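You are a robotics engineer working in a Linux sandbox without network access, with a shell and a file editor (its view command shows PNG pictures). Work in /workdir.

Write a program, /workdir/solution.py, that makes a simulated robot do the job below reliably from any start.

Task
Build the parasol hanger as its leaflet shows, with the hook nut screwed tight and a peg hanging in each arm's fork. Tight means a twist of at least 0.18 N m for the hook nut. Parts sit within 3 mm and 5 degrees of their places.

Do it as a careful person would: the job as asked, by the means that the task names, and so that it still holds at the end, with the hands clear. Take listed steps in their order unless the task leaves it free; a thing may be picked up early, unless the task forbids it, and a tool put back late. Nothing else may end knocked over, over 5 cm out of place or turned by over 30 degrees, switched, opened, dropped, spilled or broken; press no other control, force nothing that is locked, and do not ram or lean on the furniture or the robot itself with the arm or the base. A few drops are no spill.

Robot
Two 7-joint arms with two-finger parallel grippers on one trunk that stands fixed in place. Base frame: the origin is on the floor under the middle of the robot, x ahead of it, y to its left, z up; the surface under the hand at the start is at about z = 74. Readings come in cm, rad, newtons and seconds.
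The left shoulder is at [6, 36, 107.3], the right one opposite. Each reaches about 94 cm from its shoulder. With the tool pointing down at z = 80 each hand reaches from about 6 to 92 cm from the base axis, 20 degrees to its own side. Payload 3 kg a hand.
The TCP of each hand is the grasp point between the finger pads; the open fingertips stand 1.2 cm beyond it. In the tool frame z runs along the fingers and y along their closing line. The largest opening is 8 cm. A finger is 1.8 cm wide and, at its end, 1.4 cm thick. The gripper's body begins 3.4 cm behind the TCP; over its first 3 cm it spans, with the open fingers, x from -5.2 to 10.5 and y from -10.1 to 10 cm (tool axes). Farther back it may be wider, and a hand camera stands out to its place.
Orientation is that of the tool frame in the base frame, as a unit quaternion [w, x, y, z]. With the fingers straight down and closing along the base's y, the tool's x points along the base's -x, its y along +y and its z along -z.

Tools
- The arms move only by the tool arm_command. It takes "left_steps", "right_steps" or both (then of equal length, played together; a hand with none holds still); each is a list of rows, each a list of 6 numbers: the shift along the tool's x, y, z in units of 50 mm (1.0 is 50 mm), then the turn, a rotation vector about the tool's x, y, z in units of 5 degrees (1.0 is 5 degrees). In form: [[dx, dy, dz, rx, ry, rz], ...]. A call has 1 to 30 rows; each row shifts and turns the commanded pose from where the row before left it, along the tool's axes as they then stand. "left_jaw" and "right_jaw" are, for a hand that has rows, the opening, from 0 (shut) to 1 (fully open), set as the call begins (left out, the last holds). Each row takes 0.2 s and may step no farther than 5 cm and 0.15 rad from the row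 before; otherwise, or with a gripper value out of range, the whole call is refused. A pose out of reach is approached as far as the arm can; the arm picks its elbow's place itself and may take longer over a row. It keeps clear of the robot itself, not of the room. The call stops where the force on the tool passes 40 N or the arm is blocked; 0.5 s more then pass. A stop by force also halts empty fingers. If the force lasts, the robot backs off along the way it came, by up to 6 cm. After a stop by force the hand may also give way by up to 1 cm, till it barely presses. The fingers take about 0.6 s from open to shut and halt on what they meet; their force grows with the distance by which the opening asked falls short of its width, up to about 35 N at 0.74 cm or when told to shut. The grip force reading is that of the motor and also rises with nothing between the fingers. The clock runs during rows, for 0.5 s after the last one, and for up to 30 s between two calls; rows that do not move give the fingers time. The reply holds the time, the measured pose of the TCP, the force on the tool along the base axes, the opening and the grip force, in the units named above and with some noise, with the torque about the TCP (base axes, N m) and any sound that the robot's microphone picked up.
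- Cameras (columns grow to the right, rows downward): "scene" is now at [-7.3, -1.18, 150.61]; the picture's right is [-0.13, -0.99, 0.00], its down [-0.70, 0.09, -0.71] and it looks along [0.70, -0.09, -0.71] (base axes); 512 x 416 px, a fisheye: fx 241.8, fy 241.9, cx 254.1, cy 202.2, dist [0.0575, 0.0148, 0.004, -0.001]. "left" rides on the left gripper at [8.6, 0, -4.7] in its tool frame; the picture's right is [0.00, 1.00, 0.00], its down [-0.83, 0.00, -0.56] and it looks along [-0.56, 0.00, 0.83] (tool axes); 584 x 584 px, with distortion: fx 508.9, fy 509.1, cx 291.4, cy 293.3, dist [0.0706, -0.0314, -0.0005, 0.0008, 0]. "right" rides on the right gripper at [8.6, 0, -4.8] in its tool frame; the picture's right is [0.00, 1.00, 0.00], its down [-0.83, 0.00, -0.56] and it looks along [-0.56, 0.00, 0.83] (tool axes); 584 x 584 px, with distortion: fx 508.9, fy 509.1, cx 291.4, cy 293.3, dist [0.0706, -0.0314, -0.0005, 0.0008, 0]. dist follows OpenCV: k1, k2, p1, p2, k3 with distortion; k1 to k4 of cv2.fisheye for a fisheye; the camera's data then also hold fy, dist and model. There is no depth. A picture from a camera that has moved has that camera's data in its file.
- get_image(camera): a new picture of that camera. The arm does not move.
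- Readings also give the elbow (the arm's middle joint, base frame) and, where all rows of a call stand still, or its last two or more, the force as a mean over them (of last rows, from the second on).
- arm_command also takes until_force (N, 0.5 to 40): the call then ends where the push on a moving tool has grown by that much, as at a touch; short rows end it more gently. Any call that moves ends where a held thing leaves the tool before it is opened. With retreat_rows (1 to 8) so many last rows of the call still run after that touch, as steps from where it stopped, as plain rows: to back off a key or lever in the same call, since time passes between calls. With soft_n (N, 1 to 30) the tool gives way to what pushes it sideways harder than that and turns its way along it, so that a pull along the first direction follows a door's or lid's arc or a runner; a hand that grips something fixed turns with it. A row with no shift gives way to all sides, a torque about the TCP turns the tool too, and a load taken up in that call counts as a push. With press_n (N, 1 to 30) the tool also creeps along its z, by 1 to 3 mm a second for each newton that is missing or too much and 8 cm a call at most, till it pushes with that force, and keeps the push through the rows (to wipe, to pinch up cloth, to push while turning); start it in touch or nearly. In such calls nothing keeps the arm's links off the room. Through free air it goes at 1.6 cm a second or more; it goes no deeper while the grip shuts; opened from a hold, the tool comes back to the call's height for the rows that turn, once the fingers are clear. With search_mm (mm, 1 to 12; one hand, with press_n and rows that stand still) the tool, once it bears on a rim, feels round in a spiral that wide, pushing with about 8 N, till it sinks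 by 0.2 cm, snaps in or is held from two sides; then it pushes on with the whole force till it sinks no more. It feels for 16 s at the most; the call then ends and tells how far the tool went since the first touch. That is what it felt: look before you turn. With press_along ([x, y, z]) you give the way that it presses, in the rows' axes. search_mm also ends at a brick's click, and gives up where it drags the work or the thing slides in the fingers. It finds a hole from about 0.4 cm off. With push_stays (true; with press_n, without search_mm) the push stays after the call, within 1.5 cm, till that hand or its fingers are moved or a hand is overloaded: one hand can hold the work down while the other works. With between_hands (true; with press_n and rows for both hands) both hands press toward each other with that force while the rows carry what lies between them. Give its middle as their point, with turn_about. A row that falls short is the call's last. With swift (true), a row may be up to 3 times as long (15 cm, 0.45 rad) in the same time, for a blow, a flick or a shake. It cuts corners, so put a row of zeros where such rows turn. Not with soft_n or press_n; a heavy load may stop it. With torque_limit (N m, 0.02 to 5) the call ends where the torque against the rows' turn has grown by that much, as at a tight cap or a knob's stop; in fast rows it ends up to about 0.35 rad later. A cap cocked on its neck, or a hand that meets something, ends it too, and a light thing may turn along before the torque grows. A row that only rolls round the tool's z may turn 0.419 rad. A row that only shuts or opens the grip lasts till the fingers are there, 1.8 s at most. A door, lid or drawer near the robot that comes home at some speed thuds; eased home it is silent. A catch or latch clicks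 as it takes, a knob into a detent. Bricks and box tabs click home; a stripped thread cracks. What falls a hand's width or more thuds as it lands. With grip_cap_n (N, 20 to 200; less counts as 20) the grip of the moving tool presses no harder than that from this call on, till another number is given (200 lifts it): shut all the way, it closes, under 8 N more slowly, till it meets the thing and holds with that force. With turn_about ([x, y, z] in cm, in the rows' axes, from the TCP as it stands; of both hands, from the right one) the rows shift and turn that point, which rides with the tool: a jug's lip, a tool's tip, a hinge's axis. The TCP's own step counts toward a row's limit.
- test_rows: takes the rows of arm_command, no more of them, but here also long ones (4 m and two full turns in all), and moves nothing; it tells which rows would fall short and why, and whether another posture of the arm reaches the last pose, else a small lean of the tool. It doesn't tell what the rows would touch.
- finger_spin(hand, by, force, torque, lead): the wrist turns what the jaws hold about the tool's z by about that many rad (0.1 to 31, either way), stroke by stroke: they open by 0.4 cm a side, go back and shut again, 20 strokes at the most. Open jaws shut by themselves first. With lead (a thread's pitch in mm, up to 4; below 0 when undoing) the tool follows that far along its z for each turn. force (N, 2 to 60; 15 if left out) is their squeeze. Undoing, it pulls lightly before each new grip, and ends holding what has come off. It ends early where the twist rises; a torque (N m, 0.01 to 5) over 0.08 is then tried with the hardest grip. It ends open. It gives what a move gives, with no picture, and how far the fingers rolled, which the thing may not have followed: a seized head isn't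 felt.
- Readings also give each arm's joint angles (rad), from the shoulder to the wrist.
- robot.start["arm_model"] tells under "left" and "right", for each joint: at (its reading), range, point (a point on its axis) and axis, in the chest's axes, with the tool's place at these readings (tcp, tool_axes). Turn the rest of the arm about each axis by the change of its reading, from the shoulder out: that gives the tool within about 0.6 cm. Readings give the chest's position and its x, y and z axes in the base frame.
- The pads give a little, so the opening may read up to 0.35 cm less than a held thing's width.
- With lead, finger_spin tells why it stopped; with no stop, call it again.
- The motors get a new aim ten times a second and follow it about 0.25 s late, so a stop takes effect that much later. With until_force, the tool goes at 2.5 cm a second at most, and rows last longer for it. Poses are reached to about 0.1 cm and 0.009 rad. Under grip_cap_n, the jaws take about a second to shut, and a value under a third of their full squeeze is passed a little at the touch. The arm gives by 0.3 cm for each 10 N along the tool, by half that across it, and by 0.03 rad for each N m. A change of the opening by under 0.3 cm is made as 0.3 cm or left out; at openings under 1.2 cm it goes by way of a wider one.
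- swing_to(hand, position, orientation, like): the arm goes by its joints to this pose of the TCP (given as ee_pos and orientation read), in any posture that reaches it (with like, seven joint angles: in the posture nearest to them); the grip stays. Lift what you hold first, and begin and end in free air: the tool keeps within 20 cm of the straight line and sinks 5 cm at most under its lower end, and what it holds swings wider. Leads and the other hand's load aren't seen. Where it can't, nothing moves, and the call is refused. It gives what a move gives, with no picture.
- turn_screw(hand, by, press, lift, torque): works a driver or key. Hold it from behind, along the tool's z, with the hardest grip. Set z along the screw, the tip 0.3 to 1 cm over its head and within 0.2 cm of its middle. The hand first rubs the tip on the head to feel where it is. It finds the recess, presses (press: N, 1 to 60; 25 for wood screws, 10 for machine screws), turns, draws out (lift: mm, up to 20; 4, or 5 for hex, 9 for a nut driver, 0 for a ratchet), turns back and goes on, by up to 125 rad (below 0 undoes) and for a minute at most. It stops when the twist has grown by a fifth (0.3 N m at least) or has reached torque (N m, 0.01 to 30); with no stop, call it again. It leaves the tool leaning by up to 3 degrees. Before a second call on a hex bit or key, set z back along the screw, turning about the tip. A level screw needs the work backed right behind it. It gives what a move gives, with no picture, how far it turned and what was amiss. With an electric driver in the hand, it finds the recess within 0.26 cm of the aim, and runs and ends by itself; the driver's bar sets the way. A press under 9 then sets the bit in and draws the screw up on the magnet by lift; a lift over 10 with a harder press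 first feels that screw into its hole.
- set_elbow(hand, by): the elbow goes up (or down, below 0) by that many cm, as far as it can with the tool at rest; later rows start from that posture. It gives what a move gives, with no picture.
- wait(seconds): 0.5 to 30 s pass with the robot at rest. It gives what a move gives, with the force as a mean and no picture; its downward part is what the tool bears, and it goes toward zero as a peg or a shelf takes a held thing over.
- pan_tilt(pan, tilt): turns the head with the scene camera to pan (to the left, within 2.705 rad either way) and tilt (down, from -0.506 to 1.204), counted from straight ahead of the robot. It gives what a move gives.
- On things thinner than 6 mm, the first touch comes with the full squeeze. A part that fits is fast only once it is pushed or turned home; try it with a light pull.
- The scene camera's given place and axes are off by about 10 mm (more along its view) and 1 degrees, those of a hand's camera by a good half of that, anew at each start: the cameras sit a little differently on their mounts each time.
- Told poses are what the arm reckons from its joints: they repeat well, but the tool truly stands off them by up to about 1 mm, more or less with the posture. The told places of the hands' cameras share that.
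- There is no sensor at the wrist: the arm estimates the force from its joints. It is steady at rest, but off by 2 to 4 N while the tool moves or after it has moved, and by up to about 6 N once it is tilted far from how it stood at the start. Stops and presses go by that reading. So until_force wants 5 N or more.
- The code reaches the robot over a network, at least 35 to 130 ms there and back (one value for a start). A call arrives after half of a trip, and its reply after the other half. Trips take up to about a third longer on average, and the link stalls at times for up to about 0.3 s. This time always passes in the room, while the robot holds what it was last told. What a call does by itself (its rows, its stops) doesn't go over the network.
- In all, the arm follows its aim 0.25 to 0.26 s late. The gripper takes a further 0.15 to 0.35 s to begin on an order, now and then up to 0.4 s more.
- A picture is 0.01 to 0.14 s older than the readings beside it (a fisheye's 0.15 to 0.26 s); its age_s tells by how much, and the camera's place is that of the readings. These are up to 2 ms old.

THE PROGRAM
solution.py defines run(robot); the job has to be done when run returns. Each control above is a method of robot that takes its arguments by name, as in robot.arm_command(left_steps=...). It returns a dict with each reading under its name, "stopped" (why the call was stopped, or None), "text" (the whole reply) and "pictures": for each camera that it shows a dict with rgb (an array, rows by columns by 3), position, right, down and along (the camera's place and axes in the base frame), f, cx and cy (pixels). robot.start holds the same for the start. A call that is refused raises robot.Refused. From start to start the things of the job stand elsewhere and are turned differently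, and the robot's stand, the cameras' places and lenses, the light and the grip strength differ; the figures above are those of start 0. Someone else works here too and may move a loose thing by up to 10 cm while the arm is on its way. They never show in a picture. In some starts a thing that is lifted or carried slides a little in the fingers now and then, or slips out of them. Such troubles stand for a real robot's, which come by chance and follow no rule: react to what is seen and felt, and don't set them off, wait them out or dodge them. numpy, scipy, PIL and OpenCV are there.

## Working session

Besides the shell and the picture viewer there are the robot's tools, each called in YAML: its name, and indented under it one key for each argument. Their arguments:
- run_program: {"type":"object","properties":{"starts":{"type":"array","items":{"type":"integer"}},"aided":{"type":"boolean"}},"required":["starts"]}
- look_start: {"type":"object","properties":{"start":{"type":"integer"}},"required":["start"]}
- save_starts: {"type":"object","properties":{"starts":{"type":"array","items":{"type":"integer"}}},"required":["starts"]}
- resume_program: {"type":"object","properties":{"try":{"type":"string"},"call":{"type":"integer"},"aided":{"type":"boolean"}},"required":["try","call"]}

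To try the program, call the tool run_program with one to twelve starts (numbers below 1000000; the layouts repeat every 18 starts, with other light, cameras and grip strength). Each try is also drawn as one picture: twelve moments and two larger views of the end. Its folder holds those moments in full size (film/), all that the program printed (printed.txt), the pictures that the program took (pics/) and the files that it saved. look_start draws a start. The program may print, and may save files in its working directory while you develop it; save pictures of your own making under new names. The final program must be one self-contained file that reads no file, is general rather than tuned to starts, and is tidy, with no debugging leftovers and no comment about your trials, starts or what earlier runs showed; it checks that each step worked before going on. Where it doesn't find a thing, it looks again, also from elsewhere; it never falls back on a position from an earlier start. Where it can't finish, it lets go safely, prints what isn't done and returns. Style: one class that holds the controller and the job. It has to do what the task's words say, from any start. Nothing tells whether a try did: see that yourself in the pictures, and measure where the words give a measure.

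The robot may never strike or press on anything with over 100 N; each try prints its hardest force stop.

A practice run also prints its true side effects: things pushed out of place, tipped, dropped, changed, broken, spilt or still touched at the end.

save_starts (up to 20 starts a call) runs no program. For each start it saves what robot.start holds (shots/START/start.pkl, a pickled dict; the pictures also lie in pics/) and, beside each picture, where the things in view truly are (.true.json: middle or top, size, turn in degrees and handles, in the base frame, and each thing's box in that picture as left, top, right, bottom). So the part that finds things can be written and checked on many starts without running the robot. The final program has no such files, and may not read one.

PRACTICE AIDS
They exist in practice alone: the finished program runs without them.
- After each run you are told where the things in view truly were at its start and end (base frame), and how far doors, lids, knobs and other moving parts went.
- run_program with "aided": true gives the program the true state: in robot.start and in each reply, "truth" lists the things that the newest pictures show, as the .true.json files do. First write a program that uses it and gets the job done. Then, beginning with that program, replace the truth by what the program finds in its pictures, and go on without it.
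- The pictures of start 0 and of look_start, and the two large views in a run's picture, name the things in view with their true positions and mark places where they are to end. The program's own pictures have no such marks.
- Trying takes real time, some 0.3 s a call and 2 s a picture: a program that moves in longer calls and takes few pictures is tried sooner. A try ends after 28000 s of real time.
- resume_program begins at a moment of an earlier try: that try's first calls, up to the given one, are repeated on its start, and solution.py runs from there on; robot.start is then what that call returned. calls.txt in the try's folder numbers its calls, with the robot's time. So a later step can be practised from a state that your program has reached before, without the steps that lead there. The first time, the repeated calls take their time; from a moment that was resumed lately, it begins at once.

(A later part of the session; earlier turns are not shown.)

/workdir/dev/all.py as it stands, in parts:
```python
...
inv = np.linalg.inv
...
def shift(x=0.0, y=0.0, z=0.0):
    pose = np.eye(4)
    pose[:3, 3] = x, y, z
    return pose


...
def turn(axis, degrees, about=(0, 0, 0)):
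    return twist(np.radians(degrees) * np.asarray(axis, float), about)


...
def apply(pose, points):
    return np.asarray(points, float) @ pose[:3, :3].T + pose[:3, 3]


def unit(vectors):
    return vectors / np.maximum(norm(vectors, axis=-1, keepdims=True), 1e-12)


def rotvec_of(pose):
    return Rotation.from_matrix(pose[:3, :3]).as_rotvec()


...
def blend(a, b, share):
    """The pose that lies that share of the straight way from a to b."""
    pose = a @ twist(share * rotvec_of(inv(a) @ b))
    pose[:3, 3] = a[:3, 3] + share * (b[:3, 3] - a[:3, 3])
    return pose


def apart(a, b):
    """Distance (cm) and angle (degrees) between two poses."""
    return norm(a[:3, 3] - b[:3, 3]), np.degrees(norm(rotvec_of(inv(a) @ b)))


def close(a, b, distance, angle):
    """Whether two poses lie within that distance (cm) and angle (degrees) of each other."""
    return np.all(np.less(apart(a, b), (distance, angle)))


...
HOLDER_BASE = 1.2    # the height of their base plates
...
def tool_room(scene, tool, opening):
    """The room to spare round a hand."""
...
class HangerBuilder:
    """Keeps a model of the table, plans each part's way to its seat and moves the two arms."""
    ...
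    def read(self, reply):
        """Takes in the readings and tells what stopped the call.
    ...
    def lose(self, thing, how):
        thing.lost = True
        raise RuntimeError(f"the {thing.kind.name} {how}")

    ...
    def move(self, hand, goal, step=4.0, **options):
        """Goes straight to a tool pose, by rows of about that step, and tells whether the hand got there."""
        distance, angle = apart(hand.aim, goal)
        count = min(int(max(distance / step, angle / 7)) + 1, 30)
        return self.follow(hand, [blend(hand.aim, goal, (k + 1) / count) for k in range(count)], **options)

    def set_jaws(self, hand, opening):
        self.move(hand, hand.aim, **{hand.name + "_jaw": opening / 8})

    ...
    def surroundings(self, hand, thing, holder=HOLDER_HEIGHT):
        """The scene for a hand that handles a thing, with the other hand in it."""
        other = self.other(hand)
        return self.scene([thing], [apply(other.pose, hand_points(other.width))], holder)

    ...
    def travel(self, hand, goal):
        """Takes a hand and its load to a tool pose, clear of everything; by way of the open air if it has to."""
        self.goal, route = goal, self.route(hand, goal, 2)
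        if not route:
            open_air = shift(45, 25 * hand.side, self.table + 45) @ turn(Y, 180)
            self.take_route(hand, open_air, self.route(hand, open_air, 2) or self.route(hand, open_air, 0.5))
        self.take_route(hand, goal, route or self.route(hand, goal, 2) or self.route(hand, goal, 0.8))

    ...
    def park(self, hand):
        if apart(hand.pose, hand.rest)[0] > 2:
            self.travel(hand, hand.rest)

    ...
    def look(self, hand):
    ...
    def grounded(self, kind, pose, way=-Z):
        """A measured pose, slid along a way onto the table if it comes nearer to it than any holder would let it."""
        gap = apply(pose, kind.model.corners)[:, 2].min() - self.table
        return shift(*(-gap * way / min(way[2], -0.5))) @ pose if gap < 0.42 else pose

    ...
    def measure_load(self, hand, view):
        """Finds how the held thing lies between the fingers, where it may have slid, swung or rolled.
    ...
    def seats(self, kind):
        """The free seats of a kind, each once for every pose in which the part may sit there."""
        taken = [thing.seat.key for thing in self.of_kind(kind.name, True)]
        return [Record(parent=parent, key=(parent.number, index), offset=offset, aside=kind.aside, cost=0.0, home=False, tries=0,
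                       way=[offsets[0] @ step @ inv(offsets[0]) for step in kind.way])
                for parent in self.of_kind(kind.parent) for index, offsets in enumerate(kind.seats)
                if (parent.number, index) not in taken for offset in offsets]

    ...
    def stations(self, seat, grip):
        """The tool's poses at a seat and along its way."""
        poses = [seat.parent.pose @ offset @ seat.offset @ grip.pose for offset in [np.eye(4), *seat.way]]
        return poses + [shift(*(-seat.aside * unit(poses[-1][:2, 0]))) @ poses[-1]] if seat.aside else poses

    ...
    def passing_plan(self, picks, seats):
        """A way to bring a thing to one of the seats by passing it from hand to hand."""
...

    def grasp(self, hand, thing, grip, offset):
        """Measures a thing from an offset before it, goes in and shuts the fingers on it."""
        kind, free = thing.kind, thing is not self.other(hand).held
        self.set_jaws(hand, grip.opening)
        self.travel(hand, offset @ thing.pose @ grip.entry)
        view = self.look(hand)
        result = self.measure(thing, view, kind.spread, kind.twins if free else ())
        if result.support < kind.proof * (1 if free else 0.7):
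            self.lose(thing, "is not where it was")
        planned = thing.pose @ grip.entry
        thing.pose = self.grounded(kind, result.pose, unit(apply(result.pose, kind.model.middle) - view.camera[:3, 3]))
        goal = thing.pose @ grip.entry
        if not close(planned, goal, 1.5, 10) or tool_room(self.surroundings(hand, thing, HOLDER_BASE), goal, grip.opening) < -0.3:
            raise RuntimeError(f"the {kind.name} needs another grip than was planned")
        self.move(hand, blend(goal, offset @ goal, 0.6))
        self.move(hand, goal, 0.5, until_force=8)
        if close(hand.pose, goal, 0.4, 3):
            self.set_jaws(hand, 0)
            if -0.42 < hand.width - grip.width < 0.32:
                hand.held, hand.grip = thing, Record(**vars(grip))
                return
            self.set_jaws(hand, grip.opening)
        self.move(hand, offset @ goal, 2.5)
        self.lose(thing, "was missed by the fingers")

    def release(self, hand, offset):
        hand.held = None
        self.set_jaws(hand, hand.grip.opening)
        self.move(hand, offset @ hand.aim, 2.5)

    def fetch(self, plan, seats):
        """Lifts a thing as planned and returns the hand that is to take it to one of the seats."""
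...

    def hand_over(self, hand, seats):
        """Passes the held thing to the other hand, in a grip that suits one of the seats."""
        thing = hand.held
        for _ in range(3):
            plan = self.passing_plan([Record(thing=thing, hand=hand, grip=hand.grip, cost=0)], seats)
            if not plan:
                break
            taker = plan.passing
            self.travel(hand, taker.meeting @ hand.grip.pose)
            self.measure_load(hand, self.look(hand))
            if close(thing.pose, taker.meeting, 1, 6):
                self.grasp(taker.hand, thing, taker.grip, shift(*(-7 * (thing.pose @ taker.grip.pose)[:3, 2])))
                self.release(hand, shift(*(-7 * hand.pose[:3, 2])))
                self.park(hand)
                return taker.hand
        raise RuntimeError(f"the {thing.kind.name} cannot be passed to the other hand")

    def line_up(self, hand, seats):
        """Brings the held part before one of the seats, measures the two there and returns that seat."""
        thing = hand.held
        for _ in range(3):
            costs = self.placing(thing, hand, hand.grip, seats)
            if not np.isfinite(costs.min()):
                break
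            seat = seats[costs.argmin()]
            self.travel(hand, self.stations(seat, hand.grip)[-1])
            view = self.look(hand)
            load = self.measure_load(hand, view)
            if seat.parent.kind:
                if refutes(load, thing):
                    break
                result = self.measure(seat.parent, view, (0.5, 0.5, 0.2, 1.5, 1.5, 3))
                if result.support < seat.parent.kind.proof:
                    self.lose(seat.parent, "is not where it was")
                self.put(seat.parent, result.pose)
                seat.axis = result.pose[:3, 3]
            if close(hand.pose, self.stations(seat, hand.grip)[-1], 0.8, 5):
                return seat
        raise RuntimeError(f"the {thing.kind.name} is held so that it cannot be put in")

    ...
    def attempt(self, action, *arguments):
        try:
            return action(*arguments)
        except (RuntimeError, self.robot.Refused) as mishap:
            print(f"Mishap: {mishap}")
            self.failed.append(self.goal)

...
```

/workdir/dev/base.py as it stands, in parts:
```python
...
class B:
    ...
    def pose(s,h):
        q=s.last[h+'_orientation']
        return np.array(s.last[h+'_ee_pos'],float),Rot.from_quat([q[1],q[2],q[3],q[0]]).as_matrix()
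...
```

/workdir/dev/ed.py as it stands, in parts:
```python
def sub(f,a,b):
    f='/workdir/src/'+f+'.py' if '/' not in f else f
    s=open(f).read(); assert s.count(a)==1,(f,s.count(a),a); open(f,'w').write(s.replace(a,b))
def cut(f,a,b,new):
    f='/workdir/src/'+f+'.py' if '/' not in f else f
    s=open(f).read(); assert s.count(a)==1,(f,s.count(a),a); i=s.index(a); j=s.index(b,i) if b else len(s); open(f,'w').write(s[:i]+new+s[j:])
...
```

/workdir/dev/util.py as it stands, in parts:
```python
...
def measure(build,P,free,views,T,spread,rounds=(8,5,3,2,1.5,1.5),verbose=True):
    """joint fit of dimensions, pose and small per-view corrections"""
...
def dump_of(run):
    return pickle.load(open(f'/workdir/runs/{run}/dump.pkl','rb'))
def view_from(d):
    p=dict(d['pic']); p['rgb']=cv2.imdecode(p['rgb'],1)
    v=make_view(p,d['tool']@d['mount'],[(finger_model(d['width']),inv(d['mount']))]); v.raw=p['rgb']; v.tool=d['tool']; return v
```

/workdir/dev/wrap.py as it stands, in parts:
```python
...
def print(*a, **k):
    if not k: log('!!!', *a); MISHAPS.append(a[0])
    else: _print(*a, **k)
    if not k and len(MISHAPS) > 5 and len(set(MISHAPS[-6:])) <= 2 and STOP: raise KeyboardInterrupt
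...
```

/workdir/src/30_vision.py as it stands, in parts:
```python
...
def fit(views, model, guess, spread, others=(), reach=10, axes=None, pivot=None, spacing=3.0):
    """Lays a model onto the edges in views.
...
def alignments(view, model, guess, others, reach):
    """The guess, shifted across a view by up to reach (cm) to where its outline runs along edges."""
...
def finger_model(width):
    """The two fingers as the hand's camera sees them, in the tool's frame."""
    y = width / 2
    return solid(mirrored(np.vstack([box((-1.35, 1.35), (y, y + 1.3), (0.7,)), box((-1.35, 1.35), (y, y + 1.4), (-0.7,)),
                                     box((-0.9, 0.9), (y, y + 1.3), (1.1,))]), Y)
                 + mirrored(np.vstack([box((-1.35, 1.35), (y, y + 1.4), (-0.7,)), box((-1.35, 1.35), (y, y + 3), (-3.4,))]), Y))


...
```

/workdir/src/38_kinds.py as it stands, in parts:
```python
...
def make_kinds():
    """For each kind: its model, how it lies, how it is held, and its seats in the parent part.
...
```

View /workdir/v/a.png

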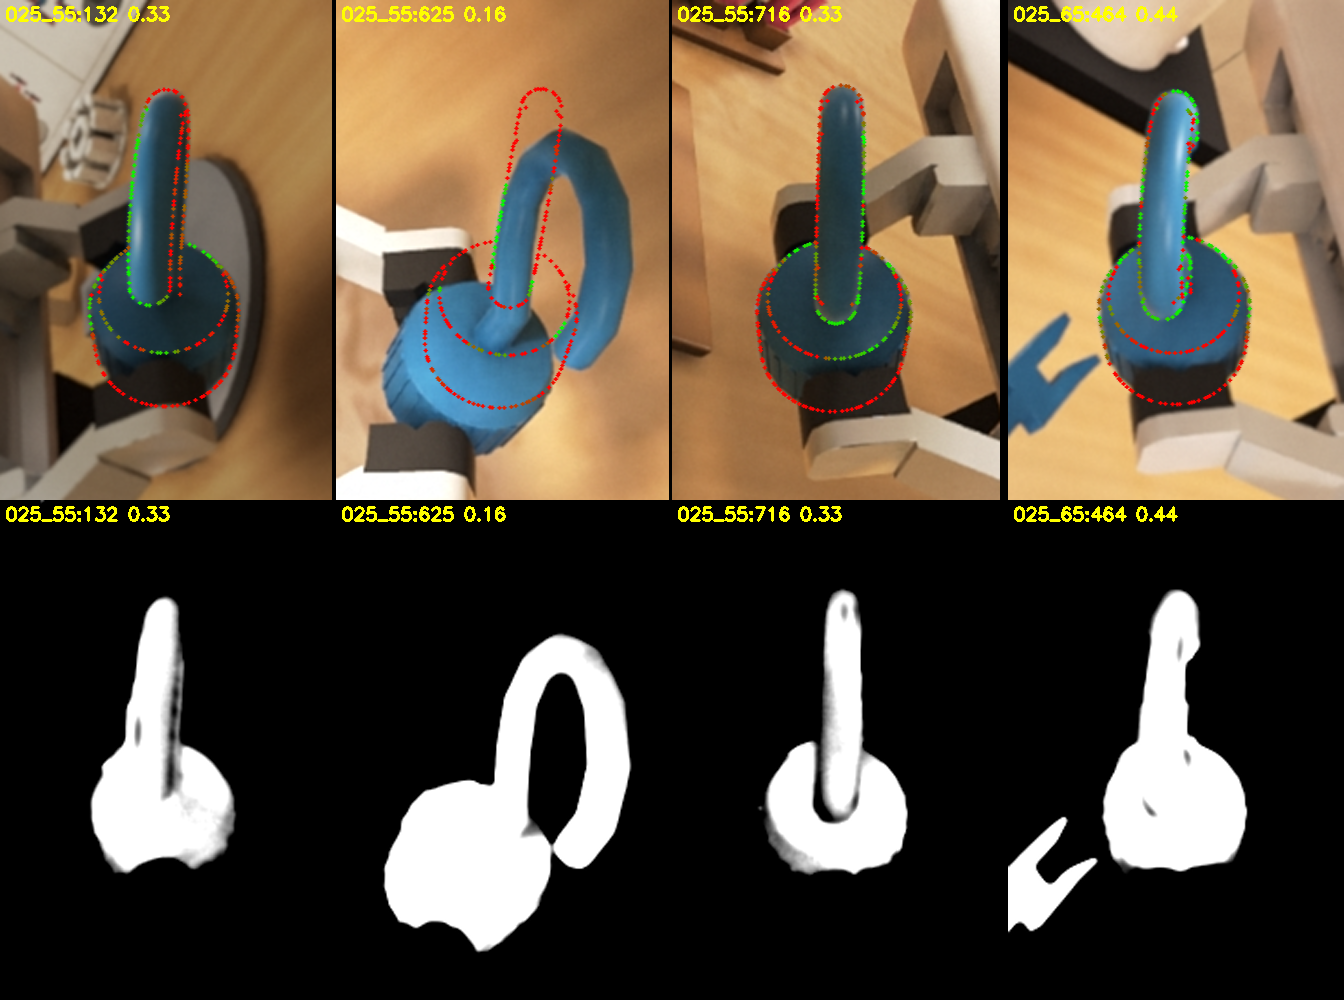

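```bash
cd /workdir; export OMP_NUM_THREADS=1 OPENBLAS_NUM_THREADS=1; cat > /tmp/e.py <<'E'
exec(open('/workdir/dev/ed.py').read())
cut(B,'    def grasp(self','    def release(','''    def grasp(self, hand, thing, grip, offset):
        """Measures a thing, which may be in the other hand, from an offset before it, goes in and shuts the fingers on it."""
        kind, giver = thing.kind, self.other(hand)
        twins, proof = kind.twins, kind.proof
        if giver.held:
            twins, proof = [giver.grip.pose @ turn(Y, angle) @ inv(giver.grip.pose) for angle in (-45, -30, -15, 15, 30, 45)], 0.7 * proof
        self.set_jaws(hand, grip.opening)
        self.travel(hand, offset @ thing.pose @ grip.entry)
        view = self.look(hand)
        result = self.measure(thing, view, kind.spread, twins)
        if result.support < proof:
            self.lose(thing, "is not where it was")
        planned = thing.pose @ grip.entry
        thing.pose = self.grounded(kind, result.pose, unit(apply(result.pose, kind.model.middle) - view.camera[:3, 3]))
        if giver.held:
            giver.grip.pose = inv(thing.pose) @ giver.pose
        goal = thing.pose @ grip.entry
        if not close(planned, goal, 1.5, 10) or tool_room(self.surroundings(hand, thing, HOLDER_BASE), goal, grip.opening) < -0.3:
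            raise RuntimeError(f"the {kind.name} needs another grip than was planned")
        self.move(hand, blend(goal, offset @ goal, 0.6))
        self.move(hand, goal, 0.5, until_force=8)
        if close(hand.pose, goal, 0.4, 3):
            self.set_jaws(hand, 0)
            if -0.42 < hand.width - grip.width < 0.32:
                hand.held, hand.grip, thing.lost = thing, Record(**vars(grip)), False
                return
            self.set_jaws(hand, grip.opening)
        self.move(hand, offset @ goal, 2.5)
        self.lose(thing, "was missed by the fingers")

''')
cut(B,'    def hand_over(self','    def line_up(','''    def hand_over(self, hand, seats):
        """Passes the held thing to the other hand, in a grip that suits one of the seats."""
        thing, other = hand.held, self.other(hand)
        for _ in range(4):
            plan = hand.held and self.passing_plan([Record(thing=thing, hand=hand, grip=hand.grip, cost=0)], seats)
            if not plan:
                break
            taker = plan.passing
            self.park(other)
            self.travel(hand, taker.meeting @ hand.grip.pose)
            self.measure_load(hand, self.look(hand))
            if close(thing.pose, taker.meeting, 1, 6):
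                self.attempt(self.grasp, other, thing, taker.grip, shift(*(-7 * (thing.pose @ taker.grip.pose)[:3, 2])))
            if other.held:
                self.release(hand, shift(*(-7 * hand.pose[:3, 2])))
                self.park(hand)
                return other
        raise RuntimeError(f"the {thing.kind.name} cannot be passed to the other hand")

''')
sub(B,'''            if close(hand.pose, self.stations(seat, hand.grip)[-1], 0.8, 5):
''','''            if close(hand.pose, self.stations(seat, hand.grip)[-1], *((0.8, 5) if seat.key else (1.5, 10))):
''')
E
python /tmp/e.py; cat dev/ed.py; cat > /tmp/r2.py <<'E'
exec(open('/workdir/dev/util.py').read()); K=make_kinds()
b=HangerBuilder.__new__(HangerBuilder); b.table=74.05
for run in sys.argv[1:]:
    d=dump_of(run); out=[]; last=None
    for f in d['fits']:
        k=K[f['kind']]; pick=not f['held'] and tuple(f['spread'])==k.spread
        if f['held']: last=d['views'][f['views'][0]]
        air=pick and f['before'][2,3]>80 and f['before'][2,2]<.95
        if not air: continue
        v=view_from(d['views'][f['views'][0]]); b.things=[Record(kind=K[n],pose=T,lost=False) for n,T in f['others']]
        v.hidden.append((finger_model(last['width']),inv(v.camera)@last['tool']))
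        g=inv(f['before'])@last['tool']
        r=b.measure(Record(kind=k,pose=f['before']),v,f['spread'],[g@turn(Y,a)@inv(g) for a in(-45,-30,-15,15,30,45)])
        out.append('%d %s %.2f>%.2f (%.1f %.0f)'%(f['call'],k.name,f['support'],r.support,*apart(r.pose,f['before'])))
    print(run,'; '.join(out),flush=True)
E
(time python /tmp/r2.py 025_start{55,56,59,63,65,67,68,69} > /tmp/o1 &  python /tmp/r2.py 024_start{38,39,40,42,43,44,46,48} > /tmp/o2; wait); cat /tmp/o1 /tmp/o2
```

```text
def sub(f,a,b):
    f='/workdir/src/'+f+'.py' if '/' not in f else f
    s=open(f).read(); assert s.count(a)==1,(f,s.count(a),a); open(f,'w').write(s.replace(a,b))
def cut(f,a,b,new):
    f='/workdir/src/'+f+'.py' if '/' not in f else f
    s=open(f).read(); assert s.count(a)==1,(f,s.count(a),a); i=s.index(a); j=s.index(b,i) if b else len(s); open(f,'w').write(s[:i]+new+s[j:])
B='60_builder'
025_start55 132 nut 0.29>0.36 (0.6 8); 546 arm 0.76>0.74 (0.5 1); 625 nut 0.14>0.27 (1.9 20); 716 nut 0.27>0.36 (0.5 2); 866 nut 0.30>0.41 (0.5 4)
025_start56 713 arm 0.88>0.89 (0.4 0); 796 arm 0.93>0.93 (0.2 1); 877 nut 0.45>0.60 (0.3 1)
025_start59 640 arm 0.76>0.76 (0.2 1)
025_start63 577 nut 0.43>0.57 (0.5 3)
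025_start65 464 nut 0.41>0.48 (0.4 5)
025_start67 196 nut 0.28>0.42 (0.8 12); 738 nut 0.39>0.54 (0.5 4)
025_start68 551 nut 0.44>0.63 (0.5 2)
025_start69 216 nut 0.45>0.62 (0.3 2); 648 arm 0.71>0.71 (0.5 3); 729 arm 0.81>0.81 (0.3 1)
024_start38 469 arm 0.81>0.81 (0.4 2)
024_start39 643 nut 0.50>0.64 (0.6 3)
024_start40 105 nut 0.40>0.53 (0.3 2)
024_start42 179 nut 0.41>0.56 (0.3 4)
024_start43 85 nut 0.44>0.55 (0.3 2); 644 arm 0.82>0.87 (0.1 1)
024_start44 439 nut 0.46>0.63 (0.2 4)
024_start46 213 nut 0.47>0.63 (0.3 3); 255 arm 0.78>0.78 (0.2 1); 724 nut 0.37>0.49 (0.4 8)
024_start48 525 nut 0.42>0.55 (0.3 0)
real	1m1.248s
user	1m0.262s
sys	0m0.512s
```

```bash
cd /workdir; export OMP_NUM_THREADS=1 OPENBLAS_NUM_THREADS=1; dev/lg 025_start55 604 620 190 | grep -v 'passing_plan\|direct'; cat > /tmp/r3.py <<'E'
exec(open('/workdir/dev/util.py').read()); K=make_kinds()
d=dump_of('025_start55'); last=None
for f in d['fits']:
    if f['held']: last=d['views'][f['views'][0]]
    if f['call']==625: break
k=K['nut']; v=view_from(d['views'][f['views'][0]]); v.hidden.append((finger_model(last['width']),inv(v.camera)@last['tool']))
g=inv(f['before'])@last['tool']; R=[]
for a in range(-60,61,15):
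  for s in range(-90,91,30):
    for gs in alignments(v,k.model,f['before']@g@turn(Y,a)@inv(g)@turn(Z,s),[],1.5)[:2]:
        r=fit([v],k.model,gs,k.spread); R.append((r.support,a,s,r))
R.sort(key=lambda x:-x[0])
for s,a,sp,r in R[:5]:
    D=inv(last['tool'])@r.pose@inv(f['before'])@last['tool']
    print(round(s,2),a,sp,D[:3,3],np.degrees(rotvec_of(D)),(inv(r.pose)@last['tool'])[:3,3],g[:3,3])
print('axis in tool',g[2,:3])
E
python /tmp/r3.py
```

```text
 #606 1051.9 swing r [36.99, -25.48, 83.51] F [0.8, 1.4, -1.4] Tz -0.01 w 4.55 dq 0.08
 = measure nut[36.40 -26.02 76.48|-101.4 1.3 -47.7] -> fit[36.25 -26.36 75.99|-102.8 -0.6 -47.2] sup 0.67 n354
 #609 1054.5 r 1 [36.87, -25.77, 80.24] F [-1.2, 1.2, 1.6] Tz 0.2 w 4.55 
 #610 1056.8 r 9 {'uf': 8} [36.9, -25.83, 75.98] F [0.4, 0.1, 0.6] Tz 0.25 w 4.55 
 #611 1058.6 r 1 {'right_jaw': 0.0} [36.9, -25.84, 75.98] F [-0.3, 0.1, 0.6] Tz 0.22 w 2.9 
 #612 1060.1 r 5 [36.82, -25.89, 82.92] F [-0.3, -2.2, -1.4] Tz -0.13 w 2.86 
> hand_over right (12)
 #617 1069.5 swing r [44.08, -0.03, 88.13] F [-2.7, -2.1, 3.2] Tz -0.05 w 2.86 dq 0.05
 = measure_load nut[44.35 -0.55 87.56|-51.5 -27.7 2.1] -> fit[44.38 -0.15 87.33|-60.8 -27.8 2.2] sup 0.27 n144
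> grasp left nut[44.35 -0.55 87.56|-51.5 -27.7 2.1] grip[0.00 0.00 6.65|180.0 0.0 0.0] [-2.23 5.40 3.86|0.0 0.0 0.0]
 #620 1075.0 l 1 {'left_jaw': 0.3075} [28.03, 49.98, 116.0] F [-1.6, 1.4, -0.6] Tz 0.12 w 2.43 
0.6 15 30 [-0.545 -0.353  1.033] [-8.211 16.705  3.283] [-0.599 -0.882 -0.096] [-0.123 -0.314  0.874]
0.56 15 30 [-0.403 -0.247  1.01 ] [-8.635 16.949  3.46 ] [-0.51  -0.942  0.038] [-0.123 -0.314  0.874]
0.32 15 -30 [-0.518 -0.14   1.184] [ 35.388  15.35  -10.868] [ 0.237 -1.061 -0.127] [-0.123 -0.314  0.874]
0.27 30 30 [-0.259 -0.21   0.995] [-18.168  18.609  10.6  ] [-0.567 -0.907  0.131] [-0.123 -0.314  0.874]
0.26 30 30 [0.215 0.096 0.882] [-21.533  23.02    5.196] [-0.411 -1.119  0.553] [-0.123 -0.314  0.874]
axis in tool [-0.98   0.002  0.198]
```

```bash
cd /workdir; export OMP_NUM_THREADS=1 OPENBLAS_NUM_THREADS=1; cat > /tmp/e.py <<'E'
exec(open('/workdir/dev/ed.py').read())
sub(B,'''        twins, proof = kind.twins, kind.proof
        if giver.held:
            twins, proof = [giver.grip.pose @ turn(Y, angle) @ inv(giver.grip.pose) for angle in (-45, -30, -15, 15, 30, 45)], 0.7 * proof
''','''        twins = kind.twins
        if giver.held:
            twins = [giver.grip.pose @ turn(Y, angle) @ inv(giver.grip.pose) for angle in (-45, -30, -15, 15, 30, 45)]
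''')
sub(B,'''        if result.support < proof:
''','''        if result.support < kind.proof * (0.7 if giver.held and close(result.pose, thing.pose, 1, 10) else 1):
''')
E
python /tmp/e.py; sed -n 1,200p dev/plan.py | head -90; (python dev/plan.py 0 1 2 3 4 5 6 7 8 > /tmp/o1 2>&1 &  python dev/plan.py 9 10 11 12 13 14 15 16 17 > /tmp/o2 2>&1; wait); cat /tmp/o1 /tmp/o2 | cut -c1-330
```

```text
< truncated: earlier output is in /tmp/bash_jobs.1000/29629b002068/stdout >
date({h+'_orientation':[w,*x],h+'_ee_pos':s.T[h][:3,3],h+'_joint angles':s.q[h],h+'_gripper_width':s.w[h],h+'_force':[0,0,0],h+'_ft_torque':[0,0,0]})
        return r
    def wait(s,**k): return s.reply()
    def swing_to(s,hand,position,orientation,like):
        s.T[hand]=frame(position,Rotation.from_quat([*orientation[1:],orientation[0]]).as_matrix()); s.q[hand]=np.array(like); return s.reply()
    def arm_command(s,**k):
        for h in s.L:
            for r in k.get(h+'_steps',[]): s.T[h]=s.T[h]@shift(*(5*np.array(r[:3])))@twist(np.radians(5)*np.array(r[3:]))
            if h+'_steps' in k:
                q,ok=solve_joints(s.L[h],s.T[h][None],s.q[h][None],20); s.q[h]=q[0]; s.short+=not ok[0]
            if h+'_jaw' in k: s.w[h]=8*k[h+'_jaw'] or s.want
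        return s.reply()
class Dry(HangerBuilder):
    def look(s,h): return Record(camera=h.pose@h.mount)
    def measure(s,t,*a,**k): return Record(pose=t.pose,support=1,count=100,covariance=1e-4*np.eye(6))
    def grasp(s,h,t,g,o): s.robot.want=g.width-.1; return super().grasp(h,t,g,o)
    def measure_load(s,*a): return Record(count=0)
    def tighten(s,h): pass
    def fetch(s,p,seats):
        s.out.append(f"{p.thing.kind.name[:2]}{p.hand.name[0].upper()}{'>' if p.passing else ''}{'~' if apart(p.grip.pose,p.grip.entry)[1]>3 else ''}{p.cost:.0f}"); return super().fetch(p,seats)
    def set_down(s,h,p): s.out[-1]+='*'; return super().set_down(h,p)
    def take_route(s,h,g,r):
        if g is not s.goal: s.out[-1]+='d'; dump(s,f'/tmp/route{n}.pkl',(h.name,s.goal))
        return super().take_route(h,g,r)
def dump(b,f,more=None):
    class Pk(pickle.Pickler):
        def persistent_id(s,o): return o.name if isinstance(o,Record) and hasattr(o,'rests') else None
    Pk(open(f,'wb')).dump(({k:v for k,v in vars(b).items() if k not in('kinds','robot')},vars(b.robot),more))
def undump(f):
    class Up(pickle.Unpickler):
        def persistent_load(s,n): return K[n]
    v,r,more=Up(open(f,'rb')).load(); b=Dry.__new__(Dry); vars(b).update(v); b.kinds=K; b.robot=Fake.__new__(Fake); vars(b.robot).update(r); return b,more
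for n in map(int,sys.argv[1:]):
    d,V=views_of(n); t=time.time(); b=Dry(Fake(d['start'])); b.out=['']
    b.things=[Record(kind=b.kinds[k],pose=b.grounded(b.kinds[k],p),seat=None,lost=False,misses=0,number=next(b.numbers)) for k,p in pickle.load(open(f'dev/found{n}.pkl','rb'))]; b.bare=bare_ground(V,74.,b.things)
    try:
        for name in STEPS:
            if name in('post','hub'): b.clear_way()
            while b.of_kind(name,False) and len(b.out)<40: b.add(name)
    except RuntimeError as e:
        dump(b,f'/tmp/fail{n}.pkl',name)
        import traceback; b.out.append(str([f.name+str(f.lineno) for f in traceback.extract_tb(e.__traceback__)][2:]))
        b.out.append('FAIL '+str(e)+str([t.pose[:3,3].round() for t in b.of_kind(name,False)]))
    print(n,' '.join(b.out),f'{time.time()-t:.0f}s short',b.robot.short,flush=True)
    if os.environ.get('WHY') and 'FAIL' in b.out[-1]:
        for th in b.of_kind(name,False):
            sc=b.scene([th]); print('  ',name,th.pose[:3,3].round(),'head',round(heading(th.pose[:3,0])),'picks',len(b.carrying_picks(th)),'spots',len(b.spots(th,np.eye(4))))
            rows=[]
            for h in b.hands:
                G=th.kind.grips+carrying_grips(th,74.,SKEWS[::3])
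                for gi,g in enumerate(G):
                    W=np.array(backed_off([o@th.pose@g.entry for o in [np.eye(4),*LIFT]])); q,c=postures(h.limb,W[:1])
                    if not np.isfinite(c[0]): continue
                    q,ok=solve_joints(h.limb,W,np.tile(q,(5,1)),20)
                    tr=np.array([tool_room(sc,w,g.opening) for w in W]); lr=limb_room(sc,h.limb,q)
                    rows.append((min(tr.min(),lr.min())-5*(not ok.all()),h.name,gi<len(th.kind.grips),round(angle_between(W[0][:3,2],-Z)),round(heading(W[0][:3,0])),tr.round(1),lr.round(1),ok.all()))
            for r in sorted(rows,key=lambda r:-r[0])[:2]: print('      ',*r[1:])
Still running in the background as job /tmp/bash_jobs.1000/29629b002068 (pid 7438).
```

```bash
cat /tmp/bash_jobs.1000/29629b002068/rc 2>/dev/null; cat /tmp/o1 /tmp/o2 | cut -c1-200 | tail -60; ps aux | grep python | head
```

```text
1.1998770236968994
0  arR1* peR4* huL~8* arL5* diL2* poL0 huL3 arR0 arR0 arL0 arL0 arR0 arR1 arL3 arL4 diL3 nuL>4 peR0 peR1 peR0 peR3 peR3 peR5 peR5 peR13 110s short 0
1  arR2* diL4* nuL>~4* huL~10* poL1 huL3 arL0 arL0 arR0 arR0 arL3 arL4 arR4 arL5 diR3 nuR1* nuL1 peR1 peR0 peR1 peR3 peR6 peR4 peL7 peR1* peL1 115s short 0
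2  arL1* arL4* nuR4* diL5* arR~10* poL0 huL7 arL0 arL0 arL0 arL0 arR3 arR3 arR>1 arL>7d diL3 nuR>1 peR1 peR0 peR1 peR1 peR3 peR3 peR5 peR4 158s short 0
3  arR5* arL~7* diR~8* arL5* poL0 arL~11* huR6 arL0 arR0 arR0 arL0 arR0 arR2 arR3 arR4 diL3 nuL>4 peR1 peR0 peR1 peR2 peR4 peR4 peR4* peL4 peR6* peL7 112s short 0
4  arR4* nuR>~6* arR7* arL4* diR5* poL0 huL3 arR0 arL0 arL0 arR3 arR3 arR4 arR5 arR8* arR1d diL3 nuR0 peR1 peR0 peR1 peR1 peR4 peR2 peR4 peR6 89s short 0
1.116607427597046
9  peR3* arR5* arL6* arR~12* poL0 huL5 arR0 arL0 arL0 arL0 arR0 arL0 arR3 arL3 diL4 nuL>1 peR0 peR1 peR1 peR5 peR4 peR6 peR9 peR7* peL1 89s short 0
10  diL1* arL3* arR5* nuL8* arL8* poL0 huR3 arR0 arL0 arR0 arL0 arL0 arR1 arR3 arR>8* arL0 diR3 nuL>1 peR1 peR0 peR1 peR1 peR2 peR2 peR3 peR2 87s short 0
11  arL3* diR5* arL5* poL0 huR3 arL0 arL0 arR0 arL0 arR0 arL0 arL1 arL2 diL3 nuL>4 peR1 peR0 peR1 peR1 peR2 peR2 peR2 peR1 51s short 0
12  arL1* arL4* huR5* arR~11* poL0 huR3 arL0 arL0 arL0 arR0 arR0 arL1 arR2 arL3 diL4 nuL>4 peR1 peR0 peR1 peR0 peR3 peR5 peR9 peR2* peR1 69s short 0
13  arL4* arL5* arL6* nuR>~9* diL17* poL1 huL3 arR0 arR0 arL0 arL0 arR2 arR2 arR3 arL4 diL3 nuL1* nuR0 peR1 peR0 peR1 peR1 peR5 peR5 peR6 peR12 98s short 0
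14  diR4* arR5* arL7* poL1 huL3 arL0 arL1 arR1 arL1 arR3 arL2 arR3 arL3 diR3 nuL>4 peR1 peR0 peR1 peR1 peR3 peR3 peR6 peR12 49s short 0
15  diR1* arL3* peR4* nuL>8* arR5* arL6* poL0 huL3 arL0 arR0 arL0 arR0 arR3 arL3 arR3 arR4 diL3 nuR0 peR0 peR1 peR1 peR4 peR4 peR4 peR6 peR6 68s short 0
agent     7473  0.0  0.0   4320  2692 ?        S    22:52   0:00 grep python
```

```bash
cd /workdir; wc -l src/*; sed -n 1,330p src/60_builder.py
```

```text
   84 src/00_head.py
   90 src/10_solids.py
   56 src/20_parts.py
  210 src/30_vision.py
  114 src/35_search.py
  115 src/38_kinds.py
   70 src/40_limbs.py
  136 src/45_room.py
  856 src/60_builder.py
 1731 total
# ---------------------------------------------------------------- the controller and the job

STEPS = ("post", "hub", "arm", "disc", "nut", "peg")    # the leaflet's order
SURVEY = ((44, 42, 0), (80, 42, 180), (80, 14, 180), (61, 14, -90), (44, 14, 0))    # x, y to the hand's side, heading
SURVEY_SHIFTS = ((0, 0), (-4, -5), (2, 6), (-9, 2))
SURVEY_HEIGHT = 52
LIFT = [shift(z=3.5), shift(z=7)]
EXIT_LENGTHS = (1, 2, 4, 6, 8, 10.5, 13, 16, 19, 22.5, 26)
EMPTY = 0.2    # fingers that shut to less than this hold nothing
NUT_TWIST = 0.45    # N m: well above what counts as tight, and well below what turns the foot
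NUT_LEAD = 0.0625    # for each half turn
NUT_LAG = 10    # degrees by which the fingers run ahead of a nut that resists
SETBACK = 4    # what each earlier failure adds to the cost of a plan
PATIENCE = 30    # rounds of work without a newly seated part before the job is given up


def camera_pose(picture):
    return frame(picture["position"], np.column_stack([picture["right"], picture["down"], picture["along"]]))


def overhead(x, y, z, angle):
    """The pose of a camera that looks straight down."""
    return frame((x, y, z), turn(Z, angle)[:3, :3] @ np.column_stack([Y, X, -Z]))


def agrees(result, thing):
    """Whether a fit shows a thing about where it is thought to be."""
    return (result.support > thing.kind.proof and apart(result.pose, thing.pose)[0] < 1.5
            and angle_between(result.pose[:3, 2], thing.pose[:3, 2]) < 15)


def refutes(result, thing):
    """Whether a fit shows that a thing is not where the camera would have to see it."""
    return result.count > 100 and result.support < 0.6 * thing.kind.proof


class HangerBuilder:
    """Keeps a model of the table, plans each part's way to its seat and moves the two arms."""

    def __init__(self, robot):
        self.robot = robot
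        self.kinds = make_kinds()
        self.things = []
        self.numbers = iter(range(10 ** 6))
        self.goal, self.failed = np.eye(4), []    # the end of the latest route, and those after which something went wrong
        self.used_spots = []
        self.surveys = 0
        self.cleared = 0    # the survey after which the way was last cleared
        self.table = 74.0
        self.bare = np.zeros(GROUND.shape[:2])
        start = robot.start
        chest = frame(start["chest position"], np.transpose(start["chest axes"]))
        self.hands = []
        for name, side in (("left", 1), ("right", -1)):
            limb = make_limb(start["arm_model"][name], chest)
            mount = inv(limb.tool) @ camera_pose(start["pictures"][name])
            self.hands.append(Record(name=name, side=side, limb=limb, told=mount, mount=mount, held=None, aim=np.eye(4),
                                     rest=shift(28, 50 * side, 116) @ turn(Y, 180)))
        self.read(start)

    # ------------------------------------------------------------ moving

    def read(self, reply):
        """Takes in the readings and tells what stopped the call.

        A hand's aim is its commanded pose, which the hand follows but for a little sticking.
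        """
        for hand in self.hands:
            w, *xyz = reply[hand.name + "_orientation"]
            hand.pose = frame(reply[hand.name + "_ee_pos"], Rotation.from_quat([*xyz, w]).as_matrix())
            hand.joints = np.array(reply[hand.name + "_joint angles"])
            hand.width = reply[hand.name + "_gripper_width"]
            hand.twist = reply[hand.name + "_ft_torque"][2]
            if reply.get("stopped") or not close(hand.aim, hand.pose, 2, 8):
                hand.aim = hand.pose
            if hand.held:
                hand.held.pose = hand.pose @ inv(hand.grip.pose)
        for hand in self.hands:
            if hand.held and hand.width < EMPTY:
                thing, hand.held = hand.held, None
                self.lose(thing, f"slipped out of the {hand.name} hand")
            if hand.held and hand.width < hand.grip.width - 0.45:
                hand.grip.width = hand.width
                raise RuntimeError(f"the {hand.held.kind.name} is slipping in the {hand.name} hand")
        return reply.get("stopped")

    def lose(self, thing, how):
        thing.lost = True
        raise RuntimeError(f"the {thing.kind.name} {how}")

    def follow(self, hand, poses, **options):
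        """Goes through tool poses, a row for each, and tells whether the hand got to the last."""
        rows = []
        for pose in poses:
            step = inv(hand.aim) @ pose
            row = np.round([*(step[:3, 3] / 5), *(np.degrees(rotvec_of(step)) / 5)], 3)
            hand.aim = hand.aim @ shift(*(5 * row[:3])) @ twist(np.radians(5 * row[3:]))
            rows.append(row.tolist())
        stopped = self.read(self.robot.arm_command(**{hand.name + "_steps": rows}, **options))
        return not stopped and close(hand.pose, poses[-1], 0.6, 3)

    def move(self, hand, goal, step=4.0, **options):
        """Goes straight to a tool pose, by rows of about that step, and tells whether the hand got there."""
        distance, angle = apart(hand.aim, goal)
        count = min(int(max(distance / step, angle / 7)) + 1, 30)
        return self.follow(hand, [blend(hand.aim, goal, (k + 1) / count) for k in range(count)], **options)

    def set_jaws(self, hand, opening):
        self.move(hand, hand.aim, **{hand.name + "_jaw": opening / 8})

    def swing(self, hand, joints):
        """Takes an arm's joints straight to those angles.

        The robot finds a way of its own for each call, so the calls are kept short. Rows stand in for one that it refuses.
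        """
        count = int(np.max(np.abs(joints - hand.joints) / ([0.8] * 6 + [0.7 if hand.held else 4]))) + 1
        for line in np.split(np.linspace(hand.joints, joints, 30 * count + 1)[1:], count):
            tools = forward(hand.limb, line)[0]
            *xyz, w = Rotation.from_matrix(tools[-1, :3, :3]).as_quat()
            try:
                reply = self.robot.swing_to(hand=hand.name, position=list(tools[-1, :3, 3]), orientation=[w, *xyz], like=list(line[-1]))
            except self.robot.Refused:
                arrived = self.follow(hand, tools, until_force=15)
            else:
                hand.aim = tools[-1]
                arrived = not self.read(reply)
            if not arrived:
                raise RuntimeError(f"the {hand.name} arm was stopped on its way")

    def scene(self, without=(), extra=(), holder=HOLDER_HEIGHT):
        """The points that a hand has to keep clear of."""
        points = [apply(thing.pose, thing.kind.model.skin) for thing in self.things
                  if (thing.seat or not thing.lost) and not any(thing is other for other in without)]
        return Record(tree=cKDTree(np.vstack([[(0, 0, 0)], *points, *extra])), table=self.table, bare=self.bare, holder=holder)

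    def surroundings(self, hand, thing, holder=HOLDER_HEIGHT):
        """The scene for a hand that handles a thing, with the other hand in it."""
        other = self.other(hand)
        return self.scene([thing], [apply(other.pose, hand_points(other.width))], holder)

    def exits(self, hand, scene, load, pose, joints):
        """A tool pose and those that lie clear of it, straight up or back along the fingers, with their postures."""
        def room(tool):
            return min(tool_room(scene, tool, hand.width), scene.tree.query(apply(tool, load), distance_upper_bound=3)[0].min() - 0.5)

        least, ends = min(room(pose) - 0.05, 0), [(0, pose, joints)]
        for direction in [Z, -pose[:3, 2]][:1 + (pose[2, 2] > -0.995)]:
            tools = list(takewhile(lambda tool: room(tool) > least, (shift(*(length * direction)) @ pose for length in EXIT_LENGTHS)))
            if len(tools) > 2:
                angles, reached = solve_joints(hand.limb, np.array(tools[2::2]), [joints] * len(tools[2::2]), 20)
                ends += compress(zip(EXIT_LENGTHS[2::2], tools[2::2], angles), np.cumprod(reached))
        return ends

    def route(self, hand, goal, margin):
        """The shortest route to a tool pose that keeps a margin: a straight way out, a swing and a straight way in."""
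        scene = self.surroundings(hand, hand.held)
        load = apply(inv(hand.grip.pose), hand.held.kind.model.skin[::2]) if hand.held else np.array([(0, 0, -2)])
        outs = self.exits(hand, scene, load, hand.pose, hand.joints)
        for swings in ((0,), (-0.8, -1.6), (0.8, 1.6)):
            (posture,), (cost,) = postures(hand.limb, [goal], swings)
            pairs = product(outs, self.exits(hand, scene, load, goal, posture) if np.isfinite(cost) else [])
            for (_, out, first), (_, into, last) in sorted(pairs, key=lambda pair: pair[0][0] + pair[1][0]):
                if swing_room(scene, hand.limb, first, last, hand.width, load, margin) > margin:
                    return out, into, last
        return None

    def travel(self, hand, goal):
        """Takes a hand and its load to a tool pose, clear of everything; by way of the open air if it has to."""
        self.goal, route = goal, self.route(hand, goal, 2)
        if not route:
            open_air = shift(45, 25 * hand.side, self.table + 45) @ turn(Y, 180)
            self.take_route(hand, open_air, self.route(hand, open_air, 2) or self.route(hand, open_air, 0.5))
        self.take_route(hand, goal, route or self.route(hand, goal, 2) or self.route(hand, goal, 0.8))

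    def take_route(self, hand, goal, route):
        if not route:
            raise RuntimeError(f"no clear route for the {hand.name} hand")
        out, into, joints = route
        if apart(hand.pose, out)[0] > 1 and not self.move(hand, out):
            raise RuntimeError(f"the {hand.name} hand met something as it drew back")
        self.swing(hand, joints)
        length = apart(into, goal)[0]
        if (length > 5 and not self.move(hand, blend(goal, into, 4 / length), 2.5)
                or length > 1 and not self.move(hand, goal, 0.5, until_force=10)):
            raise RuntimeError(f"the {hand.name} hand met something on its way in")

    def other(self, hand):
        return self.hands[hand is self.hands[0]]

    def park(self, hand):
        if apart(hand.pose, hand.rest)[0] > 2:
            self.travel(hand, hand.rest)

    # ------------------------------------------------------------ seeing

    def look(self, hand):
        self.read(self.robot.wait(seconds=0.5))
        picture = self.robot.get_image(camera=hand.name)["pictures"][hand.name]
        hand.pose = camera_pose(picture) @ inv(hand.told)
        camera = hand.pose @ hand.mount
        view = make_view(picture, camera, [(finger_model(each.width), inv(camera) @ each.pose)
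                                           for each in self.hands if each is hand or each.held])
        view.hand, view.tool = hand, hand.pose
        return view

    def look_down(self, hand, x, y, angles, height=SURVEY_HEIGHT):
        """A view from above a place, at the first of those headings that the arm can take."""
        self.park(self.other(hand))
        tools = [overhead(x, y, self.table + height, angle) @ inv(hand.mount) for angle in angles]
        for tool, cost in zip(tools, postures(hand.limb, tools)[1]):
            if np.isfinite(cost):
                self.travel(hand, tool)
                return [self.look(hand)]
        return []

    def remount(self, hand, mount, views):
        hand.mount = mount
        for view in views:
            if view.hand is hand:
                view.camera, view.hidden = view.tool @ mount, [(model, inv(mount)) for model, _ in view.hidden]

    def survey(self):
        """Views of the whole table, each time from other places."""
        dx, dy = SURVEY_SHIFTS[self.surveys % len(SURVEY_SHIFTS)]
        self.surveys += 1
        for hand in self.hands:
            self.set_jaws(hand, 8)
        return [view for hand in self.hands for x, y, angle in SURVEY
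                for view in self.look_down(hand, x + dx, (y + dy) * hand.side - 3, [angle * hand.side + k for k in (0, 45, -45)])]

    def calibrate(self):
        """Surveys the table and finds how the cameras truly sit: by the finger pads, then by the foot."""
        views = self.survey()
        foot = self.kinds["foot"]
        guesses = search(views, Record(**{**vars(foot), "proof": 0.1}), foot.rests, 1, self.table, [])
        if not guesses:
            raise RuntimeError("the foot is nowhere to be seen")
        x, y, _ = guesses[0][:3, 3]
        for hand in self.hands[::-1]:
            views += self.look_down(hand, x - 4, y + 4 * hand.side, [90 * hand.side, 0], 42)
            self.set_jaws(hand, 4)
            view = self.look(hand)
            view.camera, view.hidden = hand.told, []
            self.remount(hand, inv(pad_offset(view, hand.width).pose) @ hand.told, views)
            self.set_jaws(hand, 8)
        sightings = []
        for view in views:
            if angle_between(guesses[0][:3, 3] - view.camera[:3, 3], view.camera[:3, 2]) < 32:
                result = fit([view], foot.model, guesses[0], (1.5, 1.5, 1, 0.5, 0.5, 5), reach=24)
                if result.support > 0.4:
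                    sightings.append((view, apply(inv(view.camera), result.pose[:3, 3]), result.covariance[:3, :3]))

        def mounts(state):
            return {hand.name: twist(rotvec, (PAD_CORNER[0], 0, PAD_CORNER[2])) @ hand.mount
                    for hand, rotvec in zip(self.hands, state[3:].reshape(2, 3))}

        def misfit(state):
            mount = mounts(state)
            return np.concatenate([state[3:] / 0.01] + [
                np.linalg.cholesky(inv(spread + 0.04 ** 2 * np.eye(3))).T @ (apply(view.tool @ mount[view.hand.name], seen) - state[:3])
                for view, seen, spread in sightings])

        state = least_squares(misfit, np.r_[guesses[0][:3, 3], np.zeros(6)], loss="soft_l1", f_scale=2).x
        for hand, mount in zip(self.hands, mounts(state).values()):
            self.remount(hand, mount, views)
        self.table = state[2]
        return views

    def of_kind(self, name, seated=None):
        return [thing for thing in self.things if thing.kind.name == name and seated in (None, thing.seat is not None)]

    def grounded(self, kind, pose, way=-Z):
        """A measured pose, slid along a way onto the table if it comes nearer to it than any holder would let it."""
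        gap = apply(pose, kind.model.corners)[:, 2].min() - self.table
        return shift(*(-gap * way / min(way[2], -0.5))) @ pose if gap < 0.42 else pose

    def seen(self, thing, views):
        """Whether views show a thing where it is thought to be."""
        results = (self.measure(thing, view, (0.4, 0.4, 0.4, 2, 2, 4))
                   for view in best_views(views, apply(thing.pose, thing.kind.model.middle), 4))
        return any(result.count > 30 and agrees(result, thing) for result in results)

    def find_foot(self, foot, views):
        """Follows the foot, with all that stands on it, to where views show it."""
        for pose in search(views, foot.kind, foot.kind.rests, 1, self.table, []):
            self.put(foot, min((pose @ turn(Z, angle) for angle in (0, 90, 180, 270)), key=lambda twin: apart(twin, foot.pose)[1]))
            foot.lost = False

    def check_hanger(self, views):
        """Marks as lost the parts that have left their seats, and no others."""
        for name in STEPS:
            for thing in self.of_kind(name, True):
                thing.lost = thing.seat.parent.lost or (thing.lost or name in ("arm", "peg")) and not self.seen(thing, views)

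    def take_stock(self, views):
        """Checks the hanger against views of the table and finds all loose things anew.

        A part that is missed in its seat stays on the list until it turns up elsewhere. It counts as
        lost, but for every third time: what is nowhere else may be in its seat after all.
        """
        self.things = [thing for thing in self.things if thing.seat or thing.kind.name not in STEPS]
        for foot in self.of_kind("foot"):
            self.find_foot(foot, views)
        self.check_hanger(views)
        missed = [thing for thing in self.things if thing.lost]
        self.things = [thing for thing in self.things if not thing.lost]
        for kind in self.kinds.values():
            for rests in (kind.rests, kind.fallen):
                missing = kind.count - len(self.of_kind(kind.name))
                if missing and kind.name == "leaflet":
                    poses = [find_leaflet(views, kind.model, self.table)]
                else:
                    poses = search(views, kind, rests, missing, self.table, self.things) if missing and rests else []
                self.things += [Record(kind=kind, pose=self.grounded(kind, pose), seat=None, lost=False, misses=0,
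                                       number=next(self.numbers))
                                for pose in poses if pose is not None]
        self.bare = bare_ground(views, self.table, self.things)
        for thing in missed:
            if len(self.of_kind(thing.kind.name)) < thing.kind.count:
                self.things.append(thing)
                thing.misses += 1
                thing.lost = thing.misses % 3 > 0

    def models(self, without):
        return [(thing.kind.model, thing.pose) for thing in self.things if thing is not without and not thing.lost]

    def put(self, thing, pose):
        """Notes a thing's new pose, and those of the parts that sit in it."""
        thing.pose = pose
        for part in self.things:
```

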